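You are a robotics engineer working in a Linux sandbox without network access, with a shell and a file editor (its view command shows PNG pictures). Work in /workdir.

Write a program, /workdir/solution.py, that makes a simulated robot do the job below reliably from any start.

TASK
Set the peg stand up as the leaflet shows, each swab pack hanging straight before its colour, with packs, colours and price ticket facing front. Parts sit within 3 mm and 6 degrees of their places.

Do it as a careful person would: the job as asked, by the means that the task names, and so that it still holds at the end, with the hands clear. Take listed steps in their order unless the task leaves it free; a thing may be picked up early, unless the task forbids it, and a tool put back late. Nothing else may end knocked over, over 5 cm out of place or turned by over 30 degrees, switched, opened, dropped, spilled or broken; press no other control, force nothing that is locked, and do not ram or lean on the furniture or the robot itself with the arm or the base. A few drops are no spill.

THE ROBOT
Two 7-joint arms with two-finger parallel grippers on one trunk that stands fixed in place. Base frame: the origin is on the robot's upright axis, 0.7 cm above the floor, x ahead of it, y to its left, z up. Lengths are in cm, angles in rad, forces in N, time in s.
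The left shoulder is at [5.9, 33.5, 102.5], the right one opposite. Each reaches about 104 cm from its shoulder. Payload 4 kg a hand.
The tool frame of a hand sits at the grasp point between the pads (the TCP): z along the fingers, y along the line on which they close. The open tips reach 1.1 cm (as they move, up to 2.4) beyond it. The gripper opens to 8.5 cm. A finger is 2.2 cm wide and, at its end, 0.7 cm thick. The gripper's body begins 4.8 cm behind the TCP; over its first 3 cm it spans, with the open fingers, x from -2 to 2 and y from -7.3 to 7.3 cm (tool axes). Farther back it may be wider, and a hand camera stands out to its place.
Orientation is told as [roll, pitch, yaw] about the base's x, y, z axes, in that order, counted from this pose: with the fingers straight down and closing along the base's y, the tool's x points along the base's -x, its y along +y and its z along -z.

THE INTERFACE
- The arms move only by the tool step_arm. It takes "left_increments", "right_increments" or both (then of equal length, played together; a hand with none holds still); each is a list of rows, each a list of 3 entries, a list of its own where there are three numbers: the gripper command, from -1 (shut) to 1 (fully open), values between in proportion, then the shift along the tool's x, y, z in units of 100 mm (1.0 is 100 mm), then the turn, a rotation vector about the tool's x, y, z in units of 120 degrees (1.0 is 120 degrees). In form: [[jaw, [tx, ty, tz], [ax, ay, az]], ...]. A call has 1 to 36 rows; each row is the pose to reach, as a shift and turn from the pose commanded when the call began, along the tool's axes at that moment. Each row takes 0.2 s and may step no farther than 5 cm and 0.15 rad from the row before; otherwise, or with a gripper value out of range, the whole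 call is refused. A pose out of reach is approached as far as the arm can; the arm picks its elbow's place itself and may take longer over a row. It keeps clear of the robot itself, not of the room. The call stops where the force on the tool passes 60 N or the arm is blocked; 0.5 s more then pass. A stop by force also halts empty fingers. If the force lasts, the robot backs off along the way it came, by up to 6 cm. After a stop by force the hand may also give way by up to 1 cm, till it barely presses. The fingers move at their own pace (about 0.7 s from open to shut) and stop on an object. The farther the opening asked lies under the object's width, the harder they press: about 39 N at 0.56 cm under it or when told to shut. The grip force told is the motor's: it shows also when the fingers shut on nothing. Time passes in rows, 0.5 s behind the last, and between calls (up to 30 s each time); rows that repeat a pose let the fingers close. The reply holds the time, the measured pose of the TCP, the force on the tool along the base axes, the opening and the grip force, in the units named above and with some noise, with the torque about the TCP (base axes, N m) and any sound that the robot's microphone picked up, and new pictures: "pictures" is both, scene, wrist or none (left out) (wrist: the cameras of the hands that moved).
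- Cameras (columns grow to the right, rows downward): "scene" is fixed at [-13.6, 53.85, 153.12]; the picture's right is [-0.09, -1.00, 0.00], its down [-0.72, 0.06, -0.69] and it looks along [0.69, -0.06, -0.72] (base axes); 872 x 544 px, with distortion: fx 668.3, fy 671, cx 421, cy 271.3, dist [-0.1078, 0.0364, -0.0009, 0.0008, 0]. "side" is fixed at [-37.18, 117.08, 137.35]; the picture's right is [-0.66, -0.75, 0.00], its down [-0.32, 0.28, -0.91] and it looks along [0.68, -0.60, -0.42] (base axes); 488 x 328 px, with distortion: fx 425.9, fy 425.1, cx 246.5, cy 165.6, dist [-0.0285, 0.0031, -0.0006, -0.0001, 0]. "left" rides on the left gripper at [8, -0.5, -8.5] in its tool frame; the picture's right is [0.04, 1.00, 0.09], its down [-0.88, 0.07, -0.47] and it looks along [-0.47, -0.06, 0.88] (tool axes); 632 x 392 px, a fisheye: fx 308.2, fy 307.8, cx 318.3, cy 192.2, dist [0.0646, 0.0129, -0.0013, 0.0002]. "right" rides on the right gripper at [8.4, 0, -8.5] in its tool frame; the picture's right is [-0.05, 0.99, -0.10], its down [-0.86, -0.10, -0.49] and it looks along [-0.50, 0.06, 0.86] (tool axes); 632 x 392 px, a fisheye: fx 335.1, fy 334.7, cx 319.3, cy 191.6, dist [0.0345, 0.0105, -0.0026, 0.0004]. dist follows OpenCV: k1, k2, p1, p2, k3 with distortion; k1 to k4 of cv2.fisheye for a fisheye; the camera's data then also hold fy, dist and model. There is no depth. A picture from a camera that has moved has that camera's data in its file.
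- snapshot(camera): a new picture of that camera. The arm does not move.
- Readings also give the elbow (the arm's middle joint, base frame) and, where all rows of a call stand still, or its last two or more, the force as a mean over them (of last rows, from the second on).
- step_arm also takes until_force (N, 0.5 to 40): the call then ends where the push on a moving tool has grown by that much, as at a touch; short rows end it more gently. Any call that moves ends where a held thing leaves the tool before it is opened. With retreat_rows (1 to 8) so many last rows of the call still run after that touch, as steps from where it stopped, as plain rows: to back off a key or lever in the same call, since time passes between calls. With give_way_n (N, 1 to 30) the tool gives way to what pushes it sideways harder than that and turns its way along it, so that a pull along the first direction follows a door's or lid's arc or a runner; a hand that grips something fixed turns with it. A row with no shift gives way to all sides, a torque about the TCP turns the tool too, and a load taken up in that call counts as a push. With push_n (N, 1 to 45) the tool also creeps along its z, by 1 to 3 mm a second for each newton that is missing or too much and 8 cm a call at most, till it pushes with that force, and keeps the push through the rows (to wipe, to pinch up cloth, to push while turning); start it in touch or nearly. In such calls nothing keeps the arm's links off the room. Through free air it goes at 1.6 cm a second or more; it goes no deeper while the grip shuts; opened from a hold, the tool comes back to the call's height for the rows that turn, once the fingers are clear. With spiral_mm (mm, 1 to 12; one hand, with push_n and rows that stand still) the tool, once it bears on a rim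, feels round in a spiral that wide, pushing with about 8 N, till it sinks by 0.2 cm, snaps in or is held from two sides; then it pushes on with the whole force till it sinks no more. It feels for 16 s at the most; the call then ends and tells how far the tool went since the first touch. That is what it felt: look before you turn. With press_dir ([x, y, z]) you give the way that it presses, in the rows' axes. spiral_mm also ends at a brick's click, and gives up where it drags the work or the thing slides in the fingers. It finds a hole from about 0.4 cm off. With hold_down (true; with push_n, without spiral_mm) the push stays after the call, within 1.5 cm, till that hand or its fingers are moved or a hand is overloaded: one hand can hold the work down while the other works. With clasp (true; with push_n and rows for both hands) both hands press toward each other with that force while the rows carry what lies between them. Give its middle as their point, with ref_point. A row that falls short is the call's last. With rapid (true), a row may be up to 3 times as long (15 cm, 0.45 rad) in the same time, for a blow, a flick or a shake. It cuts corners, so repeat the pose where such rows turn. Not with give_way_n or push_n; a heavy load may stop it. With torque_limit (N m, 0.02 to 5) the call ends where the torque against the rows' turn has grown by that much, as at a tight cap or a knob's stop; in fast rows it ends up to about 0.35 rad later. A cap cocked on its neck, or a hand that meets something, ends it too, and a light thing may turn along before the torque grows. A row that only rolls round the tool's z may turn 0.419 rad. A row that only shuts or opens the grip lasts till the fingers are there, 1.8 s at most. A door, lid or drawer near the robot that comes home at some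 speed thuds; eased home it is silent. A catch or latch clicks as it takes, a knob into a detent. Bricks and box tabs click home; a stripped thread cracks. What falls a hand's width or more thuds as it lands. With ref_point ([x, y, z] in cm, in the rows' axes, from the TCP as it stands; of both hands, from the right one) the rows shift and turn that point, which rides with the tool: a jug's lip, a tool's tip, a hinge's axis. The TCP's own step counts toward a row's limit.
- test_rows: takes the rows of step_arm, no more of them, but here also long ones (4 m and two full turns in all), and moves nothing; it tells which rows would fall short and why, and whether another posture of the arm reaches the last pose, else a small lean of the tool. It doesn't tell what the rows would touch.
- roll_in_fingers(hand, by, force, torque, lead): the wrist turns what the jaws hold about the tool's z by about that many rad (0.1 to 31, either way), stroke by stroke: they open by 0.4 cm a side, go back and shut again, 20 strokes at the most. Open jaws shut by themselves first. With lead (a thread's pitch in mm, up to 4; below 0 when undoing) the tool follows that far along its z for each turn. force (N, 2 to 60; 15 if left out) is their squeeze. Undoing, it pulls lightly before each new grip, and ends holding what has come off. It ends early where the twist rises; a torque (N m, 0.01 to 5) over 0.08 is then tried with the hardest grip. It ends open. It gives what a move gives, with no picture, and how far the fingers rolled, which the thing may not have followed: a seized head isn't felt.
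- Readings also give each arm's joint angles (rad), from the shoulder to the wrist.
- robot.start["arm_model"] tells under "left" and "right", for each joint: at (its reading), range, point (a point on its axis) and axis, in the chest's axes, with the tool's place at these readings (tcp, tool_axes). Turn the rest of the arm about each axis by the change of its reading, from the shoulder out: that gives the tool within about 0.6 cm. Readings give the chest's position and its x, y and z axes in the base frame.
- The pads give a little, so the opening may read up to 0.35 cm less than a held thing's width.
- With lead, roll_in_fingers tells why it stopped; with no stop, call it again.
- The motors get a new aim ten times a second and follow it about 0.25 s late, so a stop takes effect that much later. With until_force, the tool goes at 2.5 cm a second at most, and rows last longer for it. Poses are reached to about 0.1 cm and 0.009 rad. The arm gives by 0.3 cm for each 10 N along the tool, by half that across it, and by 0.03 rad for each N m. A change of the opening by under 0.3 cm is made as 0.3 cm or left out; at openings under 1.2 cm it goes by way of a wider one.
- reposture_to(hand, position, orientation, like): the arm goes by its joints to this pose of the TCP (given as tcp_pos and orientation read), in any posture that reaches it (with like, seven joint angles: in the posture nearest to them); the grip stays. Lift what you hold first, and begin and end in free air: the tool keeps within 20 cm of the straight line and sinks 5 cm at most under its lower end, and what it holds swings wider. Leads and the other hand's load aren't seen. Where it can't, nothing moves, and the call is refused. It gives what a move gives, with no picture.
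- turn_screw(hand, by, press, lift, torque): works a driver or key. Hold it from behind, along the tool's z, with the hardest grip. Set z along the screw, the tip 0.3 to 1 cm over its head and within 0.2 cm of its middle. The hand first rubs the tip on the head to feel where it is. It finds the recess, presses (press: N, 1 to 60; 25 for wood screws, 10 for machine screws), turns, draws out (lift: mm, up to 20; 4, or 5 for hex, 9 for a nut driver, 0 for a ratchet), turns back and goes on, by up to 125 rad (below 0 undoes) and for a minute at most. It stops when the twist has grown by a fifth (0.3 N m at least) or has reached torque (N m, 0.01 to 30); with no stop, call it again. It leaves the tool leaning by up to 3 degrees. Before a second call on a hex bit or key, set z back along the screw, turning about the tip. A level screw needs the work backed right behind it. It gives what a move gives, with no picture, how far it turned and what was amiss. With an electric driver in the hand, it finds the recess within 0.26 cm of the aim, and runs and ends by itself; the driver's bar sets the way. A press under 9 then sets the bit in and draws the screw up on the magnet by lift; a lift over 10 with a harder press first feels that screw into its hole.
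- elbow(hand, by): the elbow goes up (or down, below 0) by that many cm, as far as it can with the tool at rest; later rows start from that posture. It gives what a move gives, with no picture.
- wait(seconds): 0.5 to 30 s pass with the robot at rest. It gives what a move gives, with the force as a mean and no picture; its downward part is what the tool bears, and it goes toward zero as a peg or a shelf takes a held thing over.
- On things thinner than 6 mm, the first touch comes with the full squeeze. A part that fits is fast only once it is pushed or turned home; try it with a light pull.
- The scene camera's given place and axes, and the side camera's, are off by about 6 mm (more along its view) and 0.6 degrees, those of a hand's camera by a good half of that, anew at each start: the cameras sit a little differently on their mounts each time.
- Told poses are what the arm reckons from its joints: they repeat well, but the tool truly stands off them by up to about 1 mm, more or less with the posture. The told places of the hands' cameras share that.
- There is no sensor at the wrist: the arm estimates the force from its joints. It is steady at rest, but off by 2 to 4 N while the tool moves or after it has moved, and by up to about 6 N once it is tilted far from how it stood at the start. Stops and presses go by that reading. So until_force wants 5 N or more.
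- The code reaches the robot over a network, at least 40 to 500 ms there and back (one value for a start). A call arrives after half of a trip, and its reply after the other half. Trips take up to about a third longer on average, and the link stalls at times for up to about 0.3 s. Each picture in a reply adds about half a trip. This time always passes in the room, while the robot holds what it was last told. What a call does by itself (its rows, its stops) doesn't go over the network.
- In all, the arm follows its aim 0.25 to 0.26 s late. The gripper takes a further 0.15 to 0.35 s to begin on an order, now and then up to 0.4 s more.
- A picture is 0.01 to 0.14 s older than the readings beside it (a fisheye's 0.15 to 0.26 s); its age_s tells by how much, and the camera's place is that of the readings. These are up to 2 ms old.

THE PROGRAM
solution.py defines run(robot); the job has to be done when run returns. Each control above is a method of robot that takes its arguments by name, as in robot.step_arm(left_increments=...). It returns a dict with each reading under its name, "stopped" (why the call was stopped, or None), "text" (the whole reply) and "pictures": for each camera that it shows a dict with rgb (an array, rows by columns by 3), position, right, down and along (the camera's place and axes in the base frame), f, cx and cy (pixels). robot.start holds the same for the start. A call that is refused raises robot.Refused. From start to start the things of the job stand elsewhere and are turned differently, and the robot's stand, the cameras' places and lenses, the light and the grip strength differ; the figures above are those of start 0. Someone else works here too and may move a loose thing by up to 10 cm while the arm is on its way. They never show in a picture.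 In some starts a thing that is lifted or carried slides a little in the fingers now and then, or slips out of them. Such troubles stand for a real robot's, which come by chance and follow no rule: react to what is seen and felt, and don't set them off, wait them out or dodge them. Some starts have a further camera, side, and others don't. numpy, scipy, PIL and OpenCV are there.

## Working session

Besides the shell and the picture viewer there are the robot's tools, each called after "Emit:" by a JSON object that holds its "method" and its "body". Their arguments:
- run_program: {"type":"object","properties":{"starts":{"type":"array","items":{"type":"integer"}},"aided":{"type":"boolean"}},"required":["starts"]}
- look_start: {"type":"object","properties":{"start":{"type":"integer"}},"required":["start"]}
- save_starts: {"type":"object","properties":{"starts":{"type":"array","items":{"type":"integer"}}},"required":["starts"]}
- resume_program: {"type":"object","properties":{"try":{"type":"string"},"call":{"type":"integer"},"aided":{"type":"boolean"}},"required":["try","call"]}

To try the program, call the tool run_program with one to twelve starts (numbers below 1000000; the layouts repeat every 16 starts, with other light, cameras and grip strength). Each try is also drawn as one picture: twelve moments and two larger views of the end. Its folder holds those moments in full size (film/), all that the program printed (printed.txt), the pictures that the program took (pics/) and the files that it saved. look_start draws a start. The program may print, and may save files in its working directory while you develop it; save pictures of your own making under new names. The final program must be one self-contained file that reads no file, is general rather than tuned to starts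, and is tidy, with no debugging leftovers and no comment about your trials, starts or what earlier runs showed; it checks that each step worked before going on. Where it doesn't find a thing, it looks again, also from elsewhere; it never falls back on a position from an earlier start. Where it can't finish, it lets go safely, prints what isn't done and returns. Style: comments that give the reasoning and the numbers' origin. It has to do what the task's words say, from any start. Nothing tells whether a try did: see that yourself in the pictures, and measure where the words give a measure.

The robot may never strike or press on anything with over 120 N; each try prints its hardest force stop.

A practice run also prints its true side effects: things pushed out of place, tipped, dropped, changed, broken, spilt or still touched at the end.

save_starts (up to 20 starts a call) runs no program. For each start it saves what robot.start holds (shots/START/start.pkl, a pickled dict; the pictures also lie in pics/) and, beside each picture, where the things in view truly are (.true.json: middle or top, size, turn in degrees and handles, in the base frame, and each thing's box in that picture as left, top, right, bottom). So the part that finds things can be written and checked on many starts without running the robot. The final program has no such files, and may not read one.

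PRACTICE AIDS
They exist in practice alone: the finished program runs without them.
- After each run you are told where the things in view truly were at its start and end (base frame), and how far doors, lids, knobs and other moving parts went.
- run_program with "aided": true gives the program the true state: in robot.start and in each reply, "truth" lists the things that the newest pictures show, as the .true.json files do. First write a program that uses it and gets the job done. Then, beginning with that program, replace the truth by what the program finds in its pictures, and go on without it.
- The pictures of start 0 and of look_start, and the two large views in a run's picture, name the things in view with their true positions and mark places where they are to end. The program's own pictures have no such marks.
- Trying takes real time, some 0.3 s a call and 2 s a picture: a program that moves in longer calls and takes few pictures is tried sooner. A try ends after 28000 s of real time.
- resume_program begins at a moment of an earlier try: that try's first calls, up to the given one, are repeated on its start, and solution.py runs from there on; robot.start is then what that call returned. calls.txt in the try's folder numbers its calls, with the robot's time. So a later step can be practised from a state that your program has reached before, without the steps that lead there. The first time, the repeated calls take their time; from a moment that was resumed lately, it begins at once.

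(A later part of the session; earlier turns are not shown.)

```bash
cd /workdir && cat src/e_bench.py
```

```text
# ---------------------------------------------------------------- looking and getting about

# Poses of the hand in the board's frame: place, the side that the camera is on, and the fingers'
# lean toward that side (degrees). The survey keeps 5 cm over the panel, the tallest part. The
# views of the foot differ in side and lean as much as they can, which shows how the camera sits.
SURVEY = (((-12, -15, 25), 180, 15), ((-36, -7, 25), 180, 15), ((-28, 11, 26), 90, 0),
          ((0, -2, 27), 90, 15), ((24, -6, 25), 90, 20), ((6, -14, 25), 0, 10))
FOOT_VIEWS = (((4, 0, 9), 0, -15), ((0, 0, 10), 0, 25), ((-2, 0, 10), 90, 10),
              ((0, 0, 10), 180, 25), ((-4, 0, 9), 180, -15))
OUTSKIRTS = (((36, 0, 25), 90, 30), ((12, 6, 27), 90, 25), ((-10, 8, 27), 90, 25), ((-38, 20, 26), 120, 15), ((-54, 10, 25), 150, 15), ((-56, -10, 25), 180, 15))
BENCH_EDGE = -19.5
AREA = np.array([(-70, -22), (WALL_X, 30)])     # where parts may be: the bench, as far back as the leaflet


def hand_pose(place, side, lean):
    side, lean = level(np.radians(side)), np.radians(lean)
    return frame(place, side * np.sin(lean) - Z * np.cos(lean), side)


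class Thing:
    """A part at a pose."""

    def __init__(self, part, T, merit=1.0):
        self.part, self.pose, self.merit = part, T, merit
        self.place = self.grasp = None      # once on the stand: where it belongs, how it was held

    @property
    def middle(self):
        return apply(self.pose, self.part.middle)

    @property
    def standing(self):
        return abs(self.pose[2, 2]) > 0.7

    @property
    def solid(self):
        return self.part.solid.at(self.pose)


class Bench:
    """What is known of the workplace, and the ways to look at it and to move over it."""

    def __init__(self, robot):
        self.robot, self.arm, self.helper = robot, Arm(robot, "left"), Arm(robot, "right")
        self.mount, self.palette = np.eye(4), USUAL_PALETTE
        self.lens = inv(self.arm.tool) @ View(robot.start["pictures"]["left"]).told
        self.board, self.kit = None, Kit(0.97)
        self.loose, self.built = [], []
        self.guest = NO_BOXES               # the right hand, while it is over the board
        self.fell = {}                      # the parts that fell, with their x axes as they did
        self.load = None                    # the Thing in the hand, with its pose in the tool frame

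    def obstacles(self, *but):
        things = [thing.solid for thing in self.loose + self.built if thing not in but]
        return sum(things, self.kit.fittings.at(self.board) + self.guest)

    def floor(self, points):
        return self.board[2, 3] + self.kit.floor(apply(inv(self.board), points))

    def body(self):
        """The hand with what it holds, in the tool frame."""
        return hand_boxes(self.arm.opening) + (self.load.solid if self.load else NO_BOXES)

    def room(self, poses):
        """The least room that the hand and its load have at these poses."""
        body, around = self.body(), self.obstacles() + (self.kit.leaflet + self.kit.ground).at(self.board)
        return min(body.at(T).gap(around) for T in poses)

    def way_over(self, goal, height, round_front=False):
        """The poses of a way to over the goal, with all of the hand and its load above this height."""
        arm, corners = self.arm, self.body().corners()
        height -= min((corners @ T[2, :3]).min() for T in arm.swing(arm.aim, goal))
        stops = [arm.within_reach(shift(z=max(height - T[2, 3], 0)) @ T) for T in (arm.aim, goal)]
        if round_front:
            along, back = self.board[:3, :2].T
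            stops.insert(1, arm.within_reach(pose((stops[0] - stops[1])[:3, 3] @ along * along - 4 * back) @ stops[1]))
        return sum(map(arm.swing, stops, stops[1:]), between(arm.aim, stops[0], ROW_STEP, ROW_ANGLE))

    def low_ways(self, goal):
        """The direct way if it is short. A load is also carried low and round the stand rather
        than over it; from 7 cm on it clears the hooks and the ticket wherever they are."""
        if norm(goal[:3, 3] - self.arm.aim[:3, 3]) < 30:
            yield self.arm.swing(self.arm.aim, goal)
        for height, round_front in itertools.product((7, 11, 15) if self.load else (), (False, True)):
            way = self.way_over(goal, self.board[2, 3] + height, round_front)
            yield way + between(way[-1], goal, ROW_STEP, ROW_ANGLE)

    def go(self, goal):
        """Go to a pose in free air: by a low way if one is clear, else over the top of everything,
        which is safe even if something has been moved meanwhile."""
        arm = self.arm
        wanted, strain = arm.posture(goal)
        if wanted is None or self.room([goal]) < -0.3:
            raise Failed("a pose is out of reach or taken up")
        ends = [(T[:3, 3], self.room([T]) - 0.3) for T in (arm.aim, goal)]

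        def clear(way):
            """Whether there are 2.5 cm of room, or near the ends about as much as there."""
            return all(self.room([T]) > min(2.5, *(room + 0.15 * norm(T[:3, 3] - end) for end, room in ends)) for T in way)

        for way in self.low_ways(goal) if arm.strain(arm.joints) < max(2, strain + 1) else ():
            if clear(way) and all(arm.posture(T)[1] < max(3, strain + 1) for T in way[::3]):
                self.load and log("low way", len(way), max(T[2, 3] for T in way) - self.board[2, 3])  #dev
                arm.follow(*way, goal)
                if arm.is_at(goal) and arm.strain(arm.joints) < strain + 2:
                    return
                break
        way = self.way_over(goal, self.obstacles().corners()[:, 2].max() + 3.5)
        arm.follow(*way)
        # Left to itself the arm drifts toward its joints' ends; set it right while up here.
        over = way[-1]
        posture = arm.posture(over, like=wanted)[0]
        if posture is not None and (not arm.is_at(over) or abs(arm.joints - posture).max() > 0.7):
            arm.reposture(over, posture)
        if not arm.is_at(over) and not clear(between(arm.aim, goal, ROW_STEP, ROW_ANGLE)):
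            log("short", (inv(self.board) @ over)[:3, 3], (inv(over) @ arm.tool)[:3, 3], rotvec(inv(over) @ arm.tool), arm.joints, posture)  #dev
            raise Failed("the arm did not get over its goal")
        arm.follow(goal, goal)
        if not arm.is_at(goal):
            raise Failed("the arm fell short of its goal")

    # -- pictures

    def look(self):
        picture = self.robot.snapshot(camera="left")["pictures"]["left"]
        return View(picture, self.arm.tool, self.arm.opening).correct(self.mount, self.palette)

    def tour(self, poses):
        """Pictures from those of the poses that can be reached, each raised till it has room."""
        views = []
        for T in poses:
            for up in range(0, 20, 3):
                goal = self.arm.within_reach(shift(z=up) @ T)
                if self.room([goal]) > 3 and self.arm.posture(goal)[1] < 3:
                    with contextlib.suppress(Failed):
                        self.go(goal)
                    if self.arm.stopped:
                        raise Failed(f"the arm {self.arm.stopped}")
                    views.append(self.look())
                    break
        return views

    def viewpoint(self, target, direction, distance):
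        """A handy pose with the camera that way from the target, as near as there is room for."""
        outward = np.degrees(heading(target - self.arm.shoulder))
        options = []
        for far, side, lean in itertools.product((0, 4, 9, 15), range(-120, 121, 30), (-15, 0, 15, 30, 45)):
            T = hand_pose((0, 0, 0), outward + side, lean)
            T[:3, 3] = target + (distance + far) * unit(direction) - (T @ self.lens)[:3, 3]
            # The target shows best a little above the picture's middle, clear of the fingers.
            across, down, _ = unit(apply(inv(T @ self.lens), target))
            if abs(across) < 0.55 and abs(down + 0.08) < 0.25:
                cost = (self.arm.posture(T)[1] + far / 6 + across ** 2 + 8 * (down + 0.08) ** 2
                        + 0.15 * norm(rotvec(inv(T) @ self.arm.tool)))
                options.append((cost, T))
        for cost, T in sorted(options, key=cost_of):
            if cost < 6 and self.room([T, shift(z=8) @ T]) > 3 and np.allclose(self.arm.within_reach(T), T):
                return T
        return None

    def look_at(self, target, directions, distance):
        views = []
        for direction in directions:
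            T = self.viewpoint(target, direction, distance)
            views += self.tour([] if T is None else [T])
        return views

    # -- the board and the camera

    def fit_foot(self, views, reaches, rise):
        """Fit the foot's pose, the kit's scale and the camera's mount to all the views at once."""
        def board(x):
            return self.board @ shift(*x[:3]) @ turn(x[3] * Z)

        x, share = fit(self.kit.foot, views, lambda x: board(x) @ np.diag([1 + x[4]] * 3 + [1]),
                       (3, 3, rise, 0.06, 0.03) + (0.4,) * 3 + (0.007,) * 3, reaches,
                       sum((thing.solid for thing in self.loose), NO_BOXES), lambda x: nudge(x[5:]))
        self.board, self.kit, self.mount = board(x), Kit(self.kit.scale * (1 + x[4])), nudge(x[5:])
        log("foot", x, share, self.kit.scale, self.board[:3, 3], np.degrees(heading(self.board[:3, 0])))  #dev
        return share

    def find_board(self):
        """Find the board roughly from the fixed cameras, then exactly from above, and its parts."""
        pictures = [View(picture) for picture in self.robot.start["pictures"].values()]
        heights = self.arm.shoulder[2] - np.arange(20, 42, 2)
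        for _ in range(3):
            self.board = rough_boards(pictures, self.arm.shoulder, heights)[0]
            views = self.tour([self.board @ hand_pose(*view) for view in SURVEY])
            if views and self.fit_foot(views, (30, 22, 15, 10, 6, 4, 3, 2), 2) > 0.5:
                break
            pictures += views
            self.kit, self.mount = Kit(0.97), np.eye(4)
        else:
            raise Failed("the stand's foot was not found")
        self.take_colours(views)
        self.take_stock(views)
        views += self.tour([self.board @ hand_pose(*view) for view in FOOT_VIEWS])
        self.fit_foot(views, (14, 9, 6, 4, 3, 2), 2)
        if self.touch_foot():
            self.fit_foot(views, (14, 9, 6, 4, 3, 2), 0.01)

    def take_colours(self, views):
        """See how the camera shows the board's white label, the board and the bench."""
        def seen(*corners):
            """The colours in this area, and their usual ratios where the picture isn't burnt out."""
            points = plane(self.board, *self.kit.scale * np.linspace(*corners, 20).T).reshape(-1, 3)
            colours = 1 + np.concatenate([sample(view.rgb, view.pixels(points))[view.paint_at("brown", points)[:, 1] > 0.9]
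                                          for view in views])
            sound = colours[colours.max(1) <= max(245, np.quantile(colours.max(1), 0.1))]
            return colours, np.median(sound / sound.sum(1, keepdims=True), 0)

        areas = (((-5, -12.8), (5, -11.4)), ((-33, -11), (33, -8)), ((-42, -17), (-38, 17)))
        # Between its letters the label is brightest; the level is read from the darkest channel.
        self.palette = np.float32([ratios * np.quantile(colours[:, ratios.argmin()], 0.85) / ratios.min()
                                   for colours, ratios in itertools.starmap(seen, areas)])
        for view in views:
            view.correct(self.mount, self.palette)

    def touch_foot(self):
        """Feel the foot's height: pictures can hardly tell it from the camera's shift along its view."""
        arm = self.arm
        touch = self.board @ hand_pose((FOOT_TOP * self.kit.scale + tip_reach(0)) * Z, 90, 0)
        self.go(shift(z=6) @ touch)
        arm.grip(0)
        self.arm.follow(shift(z=1.2) @ touch)
        felt = not arm.line(shift(z=-0.9) @ touch, step=0.1, until_force=6)
        log("touch", felt, arm.tool[2, 3] - touch[2, 3], arm.force)  #dev
        if felt:
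            self.board = shift(z=arm.tool[2, 3] - touch[2, 3]) @ self.board
        self.arm.follow(shift(z=6) @ touch)
        arm.grip(FULL_OPENING)
        return felt

    # -- the parts

    def sightings(self, part, views, area, fallen=None):
        """Things that may be such a part, standing, or else fallen over and lying about that high."""
        stances, height = [stance for stance, _ in part.stances], part.stances[0][1]
        rise, tilt, reaches = 0, 0, (8, 5, 3, 2)
        doubt = (0.5, 0.5, 0.05, 0.02, 0.005, 0.1)
        if part.kind == "hook":             # it may rest askew across an edge
            rise, doubt = 0.5, (0.5,) * 3 + (0.06,) * 3
        if fallen:                          # a flat part's outline is the same either face up
            leaning = np.arccos(min(fallen / part.focus[2], 0.9)) if fallen > 4 else QUARTER
            stances, height = [shift(z=fallen) @ turn(-leaning * X) @ pose(-part.focus)], fallen
            rise, tilt, reaches, doubt = 1, 0.4, (22, 16, 12) + reaches, (1,) * 3 + (0.3,) * 3
        cell, square = 0.4, fallen and part.kind == "panel"
        grid = plane(np.eye(4), *(np.arange(*ends, cell) for ends in area.T))
        grid[..., 2] = self.kit.floor(grid) + height
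        found = spots("striped" if square else part.paint, views, apply(self.board, grid), (5 if square else 0.6) / cell,
                      (0, 2) if part.kind == "hook" else (0,))      # upright, its block is higher
        elsewhere = self.kit.leaflet.grown(1) + Boxes.spanning((-200, 200, -200, BENCH_EDGE, -50, 50))
        for spot in found[~elsewhere.at(self.board).hold(found)][:9 if part.kind == "hook" else 3]:
            showing = [view for view in views if view.paint_at(part.paint, spot[None])[0, 1] > 0.5]
            nearest = sorted(showing, key=lambda view: norm(view.camera[:3, 3] - spot))[:4]
            poses = []
            for stance in stances:
                least = 0 if fallen else apply(stance, part.focus)[2] - 0.4 * rise
                poses.extend(search(part, nearest, pose(spot - height * Z) @ stance, rise, tilt,
                                    lambda points: self.floor(points) + least))

            def fitted(starts):
                return [refine(part, nearest, T, self.obstacles(), doubt, part.focus * bool(fallen), reaches) for T in starts]

            fits = fitted(np.array(poses)[np.argsort(-cover(part, nearest, np.array(poses)))[:6]])
            # The panel's tilt is settled first, then its top, which only the notches tell.
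            for spins in ([0.22 * (a * X + b * Z) for a in (-1, 0, 1) for b in (-1, 0, 1)],
                          [i * QUARTER * Y for i in range(4)]) if square else ():
                T = max(fits, key=share_of)[0]
                fits = [max(fitted(T @ turn(spin, part.middle) for spin in spins), key=share_of)]
            for T, share in fits:
                thing = Thing(part, T, share ** 2 * cover(part, nearest, T[None])[0])
                thing.dev = share, nearest  #dev
                yield thing

    def find(self, part, views, area):
        """Bring the list of loose things up to date for this part in this area of the board's frame."""
        def in_area(thing):
            place = apply(inv(self.board), thing.middle)[:2]
            return ((place > area[0] - 1) & (place < area[1] + 1)).all()

        def likely(things):
            """Those that fit well enough, but not the panel's stripes, which look like packs."""
            stand = sum((thing.solid.grown(0.7) for thing in self.built), NO_BOXES)
            return [thing for thing in things if thing.merit > 0.06 and in_area(thing)
                    and not stand.hold(thing.middle[None])]

        def facing(T):
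            """A flat part's print tells its front, and a ticket's top. Failing that, a ticket is
            taken to be upright, or to have turned in its fall as little as it can have."""
            return frontness(part, views, T) + 0.2 * T[2, 2] + 0.4 * T[:3, 0] @ self.fell.get(part.name, 0 * X)

        self.loose = [thing for thing in self.loose if thing.part.name != part.name or not in_area(thing)]
        found = likely(self.sightings(part, views, area))
        if part.kind != "hook" and (part.name in self.fell or all(thing.merit < 0.15 for thing in found)):
            for height in (0.3, 1.6, 3.2, 5.5) + (8.5, 11.5) * (part.kind == "pack"):
                found += likely(self.sightings(part, views, area, height))
        for thing in sorted(found, key=lambda thing: -thing.merit):
            if all(thing.solid.gap(other.solid) > -0.2 and norm(thing.middle - other.middle) > 0.6 * part.size.max()
                   for other in self.loose if other.part.name == part.name):
                if part.kind != "hook":
                    flips = (0 * Z, Z) + (X, Y) * (part.kind == "ticket")
                    thing.pose = max((thing.pose @ turn(np.pi * axis, part.middle) for axis in flips), key=facing)
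                self.loose.append(thing)
                report(self, "found", thing, thing.dev[1], thing.dev[0], sorted([round(float(t.merit), 2) for t in found])[::-1][:3])  #dev
                if part.kind != "hook":     # there is only one of each other part
                    break

    def take_stock(self, views):
        kit, done = self.kit, [thing.part.name for thing in self.built]
        self.loose = []
        for part in (kit.panel, *kit.packs.values(), kit.ticket, kit.hook):
            if done.count(part.name) < (len(NOTCHES) if part is kit.hook else 1):
                self.find(part, views, AREA)

    def inspect(self, thing, again=True):
        """Look closely from three sides for a part where it was last seen, and round about.

        Gives the nearest such thing that is there now, or None.
        """
        part = self.kit.named(thing.part.name)
        if part.kind == "hook" or not thing.standing:
            across, target = level(heading(thing.middle - self.arm.shoulder) + QUARTER), thing.middle
        else:
            across, target = thing.pose[:3, 1], thing.middle + 0.2 * part.size[2] * Z
        across = across * np.sign(across @ ((self.arm.tool @ self.lens)[:3, 3] - target))
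        views = self.look_at(target, [Z + 0.5 * across, Z, Z - 0.5 * across],
                             max(16 + part.size[2] * (0.5 + 0.25 * abs(thing.pose[2, 1])), 20))
        if len(views) < 2:
            raise Failed("there is no room to look at it")
        reach = 9 + part.size.max() / 2
        self.find(part, views, (apply(inv(self.board), target)[:2] + [[-reach], [reach]]).clip(*AREA))

        def moved(other):
            return norm((other.middle - target)[:2])

        thing = min((other for other in self.loose if other.part is part and moved(other) < reach + 2),
                    key=lambda other: (other.merit < 0.1, moved(other)), default=None)
        if not thing:
            return None
        if thing.merit > 0.12:
            self.kit.keep_leaflet_behind(apply(inv(self.board), thing.solid.corners()))
        edge_on = part.kind != "hook" and thing.standing and abs(thing.pose[:3, 1] @ across) < 0.85
        return self.inspect(thing, False) if again and (edge_on or moved(thing) > 4) else thing
```

```bash
cd /workdir && sed -n 1,440p src/f_job.py
```

```text
# ---------------------------------------------------------------- taking and holding

SPARE = 0.8     # the jaws come to a part, and leave it, at least this much wider than it is
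# Free places to stand a part on, in front of the rail and the foot and on the bench at the left.
RESTS = ((-25, -10), (-12, -10), (3, -10), (-45, -4), (-45, 8))
# The hands meet over the board in easy reach of both: over the bare foot, or beside the stand.
MEETINGS = ((0, -5, 26), (20, -10, 26))
WITHDRAWN = 20              # so far back from there the right hand can turn, clear of the left


class Grasp:
    """A way to hold a part: the tool's pose in the part's frame and the width between the pads.

    The hand comes from, and goes to, a pose that lies by back along the fingers. The jaws are
    asked for squeeze less than the width; from 0.56 cm on that is their full force. The
    tips may reach by grazes below the part. A rough grasp only serves to pick up what has fallen;
    a snug one is shaped to just pass the packs that already hang.
    """

    def __init__(self, tips, fingers, camera, width, cost=0.0, squeeze=0.8, back=5.5, grazes=0, rough=False, snug=False):
        self.pose = frame(tips, fingers, camera) @ shift(z=-tip_reach(width))
        self.width, self.cost, self.shut, self.back = width, cost, max(width - squeeze, 0), back
        self.grazes, self.rough, self.snug = grazes, rough, snug

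    def hand(self):
        """The open hand on its way to the part, in the part's frame."""
        hand = hand_boxes(self.width + SPARE)
        return hand.at(self.pose @ shift(z=-self.grazes)) + hand.at(self.pose @ shift(z=-self.back))


def leaning(side, degrees):
    """The fingers' direction when the hand leans so far from the part's top toward that side."""
    return -Z * np.cos(np.radians(degrees)) - side * np.sin(np.radians(degrees))


def grasps(part, scale):
    """The ways to hold a part."""
    wide, thick, high = part.size
    if part.kind == "pack":
        # Lightly by the blister's sides: that spares the card, and the camera sees hole and peg.
        return [Grasp((0, -1.45, high - 5.55), leaning(-Y, 12), Y, 4.4 * scale, squeeze=0.3, back=8, snug=True)]
    if part.kind == "panel":
        # By a tooth, as near the middle as lets the camera look past the end at the slot.
        return [Grasp((wide / 2 - 6) * side + (high - 3.4) * Z, -Z, side, thick) for side in (X, -X)]
    if part.kind == "ticket":
        # By an end, leaning outward, so that the hand passes under and beside the hanging packs.
        return [Grasp((wide / 2 - 1.05) * side + (high - 1.25) * Z, leaning(side, lean), Z, thick,
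                      (65 - lean) / 15, back=3.5, snug=True) for side in (X, -X) for lean in (55, 60, 65)]
    # A hook may lie any way. The tips go as far past its middle as peg and bench allow.
    by_faces = [Grasp(-past * side + up * scale * Z, leaning(side, lean),
                      camera * np.cross(Y, leaning(side, lean)), thick, cost)
                for side in (X, -X) for camera in (1, -1)
                for lean, past, up, cost in ((0, 0, 1.7, 0), (0, 0, 2.9, 1.5), (45, -0.15, 1.8, 1),
                                             (60, 0.15, 2.35, 1.5), (90, 0.55, 2.7, 2),
                                             (110, 0.3, 2.9, 2.5), (130, -0.05, 2.9, 3))]
    by_sides = [Grasp((0, y, up * scale), leaning(-Y, lean), camera * np.cross(X, leaning(-Y, lean)), wide, 1)
                for lean, y, up in ((0, -0.5, 1.7), (45, -0.2, 1.9), (135, -0.2, 1.9)) for camera in (1, -1)]
    return by_faces + by_sides


def rough_grasps(part, scale):
    """The ways to pick up a part that has fallen: a flat one gently, across its width."""
    wide, thick, high = part.size
    if part.kind == "pack":
        # By the blister; face down, by the card where the blister stiffens it, which may be askew.
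        return [Grasp((0, y, up * scale), skewed @ leaning(side, lean), camera * skewed @ np.cross(X, leaning(side, lean)),
                      width * np.cos(skew), abs(lean - 90) / 30 + abs(up - 5.8) / 3 + 6 * abs(skew), squeeze=0.25, rough=True)
                for lean in (50, 70, 90, 110, 130) for up in (4.6, 5.8, 7, 7.8)[2 * (lean > 120):] for camera in (1, -1)
                for corner in [1.1 * abs(np.cos(np.radians(lean)))]
                for side, y, width, skew in [(-Y, -0.35 - corner, 4.4 * scale, 0)]
                + [(Y, corner - 0.9 - 1.4 * abs(skew), 5.6 * scale, skew) for skew in (-0.25, 0, 0.25)]
                for skewed in [turn(skew * Z)[:3, :3]]]
    if part.kind == "ticket":
        # By its edges if it lies. It may also have landed on an edge, either way up.
        lying = [Grasp((x, -side * thick / 2, high / 2), -side * Y, camera * X, high, 0.5 * (x == 0), squeeze=0.55, grazes=0.35, rough=True)
                 for x in (-3.5, 0, 3.5) for side in (1, -1) for camera in (1, -1)]
        return lying + [Grasp((wide / 2 - 1.6) * side + part.middle + 0.4 * up * Z, leaning(side, lean) * (1, 1, up), camera * side, thick, rough=True)
                        for up, lean in ((1, 25), (1, 45), (-1, 0), (-1, 25)) for side in (X, -X) for camera in (1, -1)]
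    if part.kind == "hook":
        # Where its block is hemmed in, it is lifted out by the peg, from whatever side is free.
        return [Grasp(scale * (along * PEG[1] + (1 - along) * PEG[0]) + 0.5 * np.cos(lean) ** 4 * fingers, fingers,
                      camera * np.cross(np.cross(side, Y), fingers), 2 * PEG_RADIUS, abs(lean), rough=True)
                for around in np.radians(np.arange(0, 360, 22.5)) for side in [turn(around * Y)[:3, 2]]
                for lean in (-0.6, -0.3, 0, 0.3, 0.6, 1, QUARTER) for fingers in [np.sin(lean) * Y - np.cos(lean) * side]
                for along in (0.45, 0.85) for camera in (1, -1)]
    # The panel is wider than the jaws, so the fingers go into the notches beside a tooth.
    return [Grasp((x * scale / 2, 0, NOTCH_FLOOR * scale + 1.35 + abs(lean - 90) / 70) + 0.4 * leaning(side, lean), leaning(side, lean),
                  camera * np.cross(X, leaning(side, lean)), (NOTCHES[2] - NOTCH_WIDTH) * scale, abs(lean - 90) / 15,
                  grazes=0.35 + abs(lean - 90) / 50, rough=True)
            for x in NOTCHES[::2] for side in (Y, -Y) for lean in (70, 90, 110, 125) for camera in (1, -1)]


def helper_grasps(part, scale):
    """The ways in which the other hand holds such a part while it is taken anew."""
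    wide, thick, high = part.size
    if part.kind == "pack":
        return [Grasp(scale * (x * side + (0, -0.7, up)), leaning(side, lean), camera * np.cross(Y, leaning(side, lean)),
                      thick, squeeze=0.3)
                for side in (X, -X) for camera in (1, -1) for lean, x, up in ((90, 0, 1.6), (135, 0, 2))]
    inset, leans = (2.2, (45, 75)) if part.kind == "ticket" else (3.5, (90,))
    return [Grasp((wide / 2 - inset) * side + part.middle, leaning(side, lean), camera * Z, thick)
            for side in (X, -X) for camera in (1, -1) for lean in leans]


class Handler(Bench):
    """Takes parts, watches them in the fingers and lets them go."""

    def __init__(self, robot):
        super().__init__(robot)
        self.grasp = None       # how the load is held
        self.gripped = None     # the load's pose in the tool frame when it was last known for sure
        self.origins = {}       # where each kind of part was first taken from
        self.missed = []        # the tool's poses at the grips that failed
        self.dragged = []       # from where, and which way, things were dragged: once is enough

    def effort(self, T, grasp, but=None):
        """How awkward it is to have a part at T in this grasp; infinite if it can't be done."""
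        tools = [T @ grasp.pose @ shift(z=-back) for back in (0, grasp.back)]
        if tools[0][2, 2] > 0.1:
            return np.inf
        strain = max(self.arm.posture(tool)[1] for tool in tools)
        if strain > 3:
            return np.inf
        packs = [thing for thing in self.built if grasp.snug and thing.part.kind == "pack"]
        around = self.obstacles(but, *packs) + (self.kit.leaflet + self.kit.ground).at(self.board)
        room = grasp.hand().at(T).gap(around)
        return strain + 0.3 / room if room > 0.12 else np.inf

    def taking(self, thing, T, grasp):
        """The cost of taking the thing at T with this grasp, which is shunned if it has failed there."""
        tool = T @ grasp.pose
        misses = sum(norm((tool - other)[:3, 3]) < 1 and tool[:3, 2] @ other[:3, 2] > 0.97 for other in self.missed)
        return np.inf if misses and grasp.rough else grasp.cost + self.effort(T, grasp, thing) + 2 * misses

    def plan(self, thing, goals):
        """The cheapest way to one of the goals: its cost, the first grasp, and the pose in which
        to put the thing down if it has to be taken anew on the way (only hooks stand firmly)."""
        options = grasps(thing.part, self.kit.scale)
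        first = np.array([self.taking(thing, thing.pose, grasp) for grasp in options])
        onward = last = np.array([min(self.effort(T, grasp, thing) for T in goals) for grasp in options])
        log("plan", first, "\n     ", last)  #dev
        rests = self.rests(thing) if thing.part.kind == "hook" and (first + last).min() > 5 else []
        if rests:
            table = np.array([[grasp.cost / 2 + self.effort(T, grasp, thing) for grasp in options] for T in rests])
            for _ in range(2):
                via = table + (table + onward).min(1, keepdims=True) + 1
                onward = np.minimum(last, via.min(0))
        best = np.argmin(first + onward)
        rest = rests[via[:, best].argmin()] if onward[best] < last[best] else None
        log("chosen", best, (first + onward)[best], None if rest is None else (inv(self.board) @ rest)[:3].round(1).tolist())  #dev
        return (first + onward)[best], options[best], rest

    def rests(self, thing):
        """Poses in which the thing could be put down, at the two places with the most room."""
        around, places = self.obstacles(thing), np.array(RESTS) * self.kit.scale
        places = sorted((self.board @ shift(*place, self.kit.floor(place)) for place in places),
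                        key=lambda T: -min(Boxes(T, (1, 1, 1)).gap(around), 2.5))[:2]
        stances = [stance for stance, _ in thing.part.stances[:4]]
        if thing.part.kind != "hook":
            stances += [thing.part.resting(turn(QUARTER * axis)) for axis in (X, -X)]
        poses = [T @ turn(angle * Z) @ stance for T in places for stance in stances
                 for angle in np.radians(np.arange(0, 360, 45))]
        return [T for T in poses if thing.part.solid.at(T).gap(around) > 0.7]

    def grip(self, thing, grasp, doubt=0.05):
        """Grip the thing, whose place is known to about doubt, checking that it is there."""
        arm, part, around = self.arm, thing.part, self.obstacles(thing)
        tool = thing.pose @ grasp.pose
        spares = (SPARE,) if grasp.rough and part.kind == "panel" else (2.0, 1.5, 1.1, SPARE)
        spare = max(spares, key=lambda s: min(hand_boxes(grasp.width + s).at(tool).gap(around), s / 2))
        arm.grip(grasp.width + spare)
        self.go(tool @ shift(z=-grasp.back))
        view = self.look()
        T, share = refine(part, [view], thing.pose, around, (doubt,) * 3 + (doubt / 15,) * 3, part.middle)
        report(self, "hover", Thing(part, T), [view], share, cover(part, [view], T[None]), spare, (T - thing.pose)[:3, 3])  #dev
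        if share * cover(part, [view], T[None])[0] < 0.06:
            raise Failed("it is no longer where it was seen")
        tool = T @ grasp.pose
        self.missed.append(tool)
        if grasp.grazes:
            arm.line(tool @ shift(z=0.8), step=0.2, until_force=6)
            depth = (inv(tool) @ arm.tool)[2, 3]
            there = depth > -0.6
            log("grazed", apply(inv(tool), arm.tool[:3, 3]))  #dev
            # The tips swing forward as they close; pressed down hard, they would drag the board.
            arm.follow(arm.aim @ shift(z=np.clip(0.35 - depth, tip_reach(arm.opening) - tip_reach(grasp.width), 0)))
        else:
            there = arm.line(tool, until_force=10)
        if not there:
            raise Failed("the fingers met something on their way to it")
        arm.grip(grasp.shut)
        log("gripped", arm.opening, grasp.width, arm.force)  #dev
        self.grasp, self.gripped = grasp, shift(z=(inv(arm.tool) @ tool)[2, 3]) @ inv(grasp.pose)
        if self.empty() or arm.opening > grasp.width + 0.4:
            raise Failed("the fingers did not close on it")
        self.missed.pop()
        (self.built if thing in self.built else self.loose).remove(thing)
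        self.origins.setdefault(part.name, T)
        self.load = Thing(part, self.gripped)
        self.load.place = thing.place

    def take(self, thing, grasp, lift):
        """Grip the thing and lift it; from under the pegs it is drawn forward."""
        stand = sum((other.solid for other in self.built), NO_BOXES)
        before_stand = thing in self.loose and apply(inv(self.board), thing.middle)[1] < PANEL_Y
        self.grip(thing, grasp)

        def clear_above(out):
            body = self.body().at(pose(-out * self.board[:3, 1]) @ self.arm.aim)
            return all(body.at(shift(z=up)).gap(stand) > 0.5 for up in range(1, 20, 2))

        out = next(filter(clear_above, range(12)), 0) if before_stand else 0
        out and log("out", out)  #dev
        way = [pose(up * Z - out * self.board[:3, 1]) @ self.arm.aim for up in (0.3, lift)]
        if not self.arm.line(shift(z=0.3) @ self.arm.aim, *way, until_force=20):
            raise Failed("it did not lift freely")
        self.check_load()

    def empty(self):
        """Whether the jaws have reached the opening asked, which a part between them prevents."""
        return self.arm.opening < self.grasp.shut + 0.08

    def check_load(self, hanging=True):
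        """See how the load lies in the fingers, where it can only slide and turn along the pads.

        A hook or pack that hangs freely may have slid down, a pack may have been turned, and a
        panel that is held flat may droop. Each guess but the first has to fit clearly better.
        """
        view, part = self.look(), self.load.part
        guesses = [(self.gripped, 0), (self.load.pose, 0.05)]
        if hanging and part.kind in ("hook", "pack"):
            guesses += [(pose(-down * view.tool[2, :3]) @ self.load.pose, 0.09) for down in (0.5, 1, 1.5, 2)]
        if part.kind == "pack":
            guesses += [(turn(angle * Y) @ self.load.pose, 0.12) for angle in (-0.3, -0.15, 0.15, 0.3, 0.45)]
        if self.grasp.rough and part.kind == "panel":
            guesses += [(self.gripped @ turn(droop * X, (part.size[2] - 0.7) * Z), 0.05) for droop in np.arange(-2, 2, 0.08)]
        found = []
        for start, handicap in guesses:
            x, share = fit(part, [view], lambda x: view.tool @ nudge(x) @ start,
                           (0.2, 0.05, 0.2, 0.003, 0.05, 0.003), (16, 12, 8, 5, 3, 2), self.obstacles())
            found.append(Thing(part, nudge(x) @ start, share - handicap))
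        best = max(found, key=lambda thing: thing.merit)
        D = best.pose @ self.grasp.pose  #dev
        report(self, "load", Thing(part, view.tool @ best.pose, best.merit), [view], D[:3, 3].round(2), np.degrees(rotvec(D)).round(1), found.index(best), self.arm.opening)  #dev
        if best.merit < 0.15 or self.empty():
            raise Failed("it is not in the fingers as it was taken")
        self.load.pose, self.load.merit = best.pose, best.merit
        return view

    def holding(self, T):
        """The tool's pose with the load at T."""
        return T @ inv(self.load.pose)

    def held(self):
        """The load as it stands in the base frame."""
        thing = Thing(self.load.part, self.arm.tool @ self.load.pose)
        thing.place, thing.grasp = self.load.place, self.grasp
        return thing

    def release(self, things):
        """Open the fingers and draw them back; the load joins that list of things."""
        things.append(self.held())
        things is self.built and self.look()  #dev
        self.arm.grip(self.grasp.width + SPARE)
        self.load = None
        self.arm.follow(self.arm.aim @ shift(z=-self.grasp.back))
        return things[-1]

    def put_down(self, T):
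        """Lower the load at T till it is felt to stand, and let go."""
        self.go(self.holding(shift(z=3.5) @ T))
        with contextlib.suppress(Failed):
            self.check_load()
        self.arm.line(self.holding(shift(z=2) @ T), self.holding(shift(z=-1.5) @ T), step=0.2, until_force=6)
        return self.release(self.loose)

    def set_aside(self):
        """Put the load down at a free place or back in its holder, upright if that can be done."""
        part = self.load.part
        options = [(self.effort(T, self.grasp) - 2 * T[2, 2], T) for T in self.rests(self.load)]
        if part.kind != "hook" and not self.grasp.rough:
            options += [(self.effort(T, self.grasp) - 9, T) for T in self.origins[part.name] @ [np.eye(4), turn(np.pi * Z)]]
        cost, T = min(options, key=cost_of, default=(np.inf, None))
        if not np.isfinite(cost):
            raise Failed("there is no room to put it down")
        return self.put_down(T)

    # -- parts that have fallen

    def way_up(self, thing, T):
        """The cost of the best grasp for the fallen thing if it lay at T, and that grasp."""
        return min(((self.taking(thing, T, grasp), grasp) for grasp in rough_grasps(thing.part, self.kit.scale)),
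                   key=cost_of, default=(np.inf, None))

    def drags(self, thing):
        """Ways to slide the fallen thing: the pose of the shut fingers on it, and the shift. First come
        the shortest to where it can be gripped, then those to where it has room to fall flat."""
        part, around = thing.part, self.obstacles(thing) + self.kit.leaflet.at(self.board)
        inside = apply(thing.pose, part.middle + 0.2 * part.size * np.array([0 * X, X, -X, Z, -Z]))
        spots = [spot for column in np.linspace(inside + 3 * Z, inside, axis=1) for spot in column[thing.solid.hold(column)][:1]]
        presses = [(i / 4 + abs(lean) / 40, hand_pose(spot, side, lean) @ shift(z=-tip_reach(0) - abs(lean) / 40))
                   for i, spot in enumerate(spots) for side in range(0, 360, 30) for lean in (0, 25, 45, -25)]
        presses = sorted(((cost + self.arm.posture(T)[1], T) for cost, T in presses), key=cost_of)
        presses = [T for cost, T in presses if cost < 4 and hand_boxes(0).at(T).gap(around) > 0.3]
        lifted, roomy = thing.solid.at(shift(z=0.3)), []

        def pressed(options):
            for cost, steps in sorted(options, key=cost_of):
                for T in presses if np.isfinite(cost) else ():
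                    if all(hand_boxes(0).at(S @ T).gap(around) > 0.3 for S in steps):
                        yield T, steps[-1][:3, 3] + unit(steps[-1][:3, 3])      # the fingers slip a bit

        for length in (2.5, 5, 8, 12):
            options = []
            for way in length * np.array([level(angle) for angle in np.radians(np.arange(0, 360, 30))]) @ self.board[:3, :3].T:
                steps = [pose(share * way) for share in np.linspace(0.2, 1, 5)]
                if (apply(inv(self.board), thing.middle + way)[1] > -12
                        and not any(norm(start - thing.middle) < 1.5 and tried @ unit(way) > 0.8 for start, tried in self.dragged)
                        and min(lifted.at(S).gap(around) for S in steps) > min(lifted.gap(around), 0) - 0.1):
                    options.append((self.way_up(thing, steps[-1] @ thing.pose)[0], steps))
                    roomy.append((length / 10 - min(lifted.at(steps[-1]).gap(around), 2.5), steps))
            yield from pressed(options)
        yield from pressed(roomy)

    def drag(self, thing):
        """Slide a fallen thing into the open, under a light press of the fingertips."""
        arm = self.arm
        for press, way in self.drags(thing):
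            log("drag", way @ self.board[:3, :3], (inv(self.board) @ press)[:3].round(1).tolist())  #dev
            self.dragged.append((thing.middle, unit(way)))
            arm.grip(0)
            self.go(press @ shift(z=-4))
            arm.line(shift(z=0.8) @ press, shift(z=-1.5) @ press, step=0.3, until_force=6)
            arm.line(pose(way) @ arm.aim, step=0.4, push_n=7, press_dir=(-arm.aim[2, :3]).tolist())
            log("dragged", arm.force, (arm.tool - press)[:3, 3] @ self.board[:3, :3])  #dev
            thing.pose = pose(way) @ thing.pose
            return arm.follow(arm.aim @ shift(z=-5))
        raise Failed("there is no way to take it as it lies")

    def meetings(self, helping, onward):
        """Ways to hand the load over with these grasps: the cost, the right hand's pose, and how
        far that hand then rolls. The left one comes from above, the right one from its own side."""
        helper, place = self.helper, apply(self.board, MEETINGS[bool(self.built)])
        rolls = np.radians(np.arange(0, 360, 15))
        for aside, down in itertools.product((-0.4, 0, 0.2, 0.4), (0, 0.3, 0.6)):
            fingers = unit(level(heading(place - helper.shoulder) + aside) - down * Z)
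            if apply(inv(self.board), place - (helper.hand + WITHDRAWN) * fingers)[0] > WALL_X - 12:
                continue                    # wrist and elbow would come too near the wall
            tools = [frame(place, fingers, Z) @ turn(roll * Z) for roll in rolls]
            give, take = (np.array([self.effort(T, grasp) if (T @ grasp.pose)[2, 2] < -0.6 else np.inf
                                    for T in tools @ inv(helping.pose)]) for grasp in (self.grasp, onward))
            for i in np.flatnonzero(np.isfinite(give)):
                joints, strain = helper.posture(tools[i])
                if max(strain, helper.posture(tools[i] @ shift(z=-WITHDRAWN))[1]) < 3:
                    for roll, cost in zip(wrap(rolls - rolls[i]), give[i] + strain + take):
                        yield cost + helper.strain(joints + roll * np.eye(7)[6]), tools[i], roll

    def reach_in(self, tool):
        """Turn the right hand well clear of the left, and bring it to this pose along its fingers."""
        helper, clear = self.helper, tool @ shift(z=-WITHDRAWN)
        posture = helper.posture(clear, like=helper.posture(tool)[0])[0]
        if posture is not None:
            helper.reposture(clear, posture)
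        if not (helper.is_at(clear) and helper.line(tool @ shift(z=-5))
                and helper.line(tool, until_force=12) and helper.is_at(tool)):
            raise Failed("the right hand did not get to it")

    def hand_over(self, goal):
        """Have the right hand hold the load and roll it upright, and take it anew for this goal."""
        part, k, helper = self.load.part, self.kit.scale, self.helper
        self.grasp.pose = inv(self.load.pose)
        onwards = [(grasp.cost + self.effort(goal, grasp), grasp) for grasp in grasps(part, k)]
        cost, tool, roll, helping, onward = min(
            ((cost + more, tool, roll, helping, onward)
             for cost, onward in onwards if np.isfinite(cost) for helping in helper_grasps(part, k)
             if helping.hand().gap(self.grasp.hand() + onward.hand()) > 0.4
             for more, tool, roll in self.meetings(helping, onward)), key=cost_of, default=[np.inf] * 5)
        if not np.isfinite(cost):
            raise Failed("the hands can't both hold it")
        log("hand over", cost, np.degrees(roll), (inv(self.board) @ tool)[:3].round(1).tolist())  #dev
        self.go(self.holding(tool @ inv(helping.pose)))
        self.check_load()
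        if norm(rotvec(self.load.pose @ self.grasp.pose)) > 0.3:
            raise Failed("it has turned in the fingers")
        parked, joints = helper.tool, helper.joints
        try:
            helper.grip(helping.width + 2.5)
            self.reach_in(self.held().pose @ helping.pose)
            self.look()  #dev
            helper.grip(helping.shut)
            log("helper", helper.opening, helping.width, helper.force)  #dev
            if helper.opening < helping.shut + 0.08:
                raise Failed("the right hand did not close on it")
            self.guest = hand_boxes(helper.opening).at(helper.tool)
            thing, rolled = self.release(self.loose), pose(helper.aim[:3, 3], tool[:3, :3]) @ turn(roll * Z)
            self.arm.follow(self.arm.aim @ shift(z=-5))
            self.go(rolled @ inv(helping.pose) @ onward.pose @ shift(z=-onward.back - 4))
            helper.follow(rolled)
            thing.pose, self.guest = helper.tool @ inv(helping.pose), hand_boxes(helper.opening).at(helper.tool)
            self.grip(thing, onward, 0.25)
        finally:
            self.dismiss(helping, parked, joints)
        self.check_load()

    def dismiss(self, helping, parked, joints):
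        """Send the right hand back. If it is left with the part, it first lowers it to the board."""
        helper = self.helper
        if not self.load and helping.shut + 0.08 < helper.opening < helping.width + 0.5:
            self.arm.grip(self.arm.opening + SPARE)
            self.arm.follow(self.arm.aim @ shift(z=-9))
            self.go(self.board @ hand_pose(*SURVEY[0]))
            over = self.board @ hand_pose((15, -11, 26) if self.built else MEETINGS[0], 90, 40)
            helper.line(frame(over[:3, 3], over[:3, 2], helper.aim[:3, 0]))
            helper.line(shift(z=self.board[2, 3] - over[2, 3]) @ helper.aim, step=0.5, until_force=8)
        if not self.load:
            self.note_fallen(Thing(self.loose.pop().part, helper.tool @ inv(helping.pose)))
        helper.grip(helping.width + 2)
        self.guest = NO_BOXES
        if not helper.is_at(parked):
            helper.line(helper.within_reach(helper.aim @ shift(z=-WITHDRAWN)))
            helper.reposture(parked, joints)

    # -- fetching

    def locate(self, name, skip):
        """A loose thing of this name, seen from near; the whole bench is searched if need be."""
        for again in range(3):
            if again:
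                aside = shift(3 * again - 3, 3 * again - 3)
                self.take_stock(self.tour([self.board @ aside @ hand_pose(*view) for view in SURVEY + OUTSKIRTS]))
            # Hooks that lie need the room at the notches most, so they come first.
            known = sorted((thing for thing in self.loose if thing.part.name == name),
                           key=lambda thing: (thing.merit < 0.12, thing.pose[2, 2] > 0.7, round(thing.middle[0])))
            for i in range(len(known)):
                thing = self.inspect(known[(skip + i) % len(known)])
                if thing:
                    return thing
        raise Hopeless("it was not found")

    def fetch(self, name, goals, skip):
```

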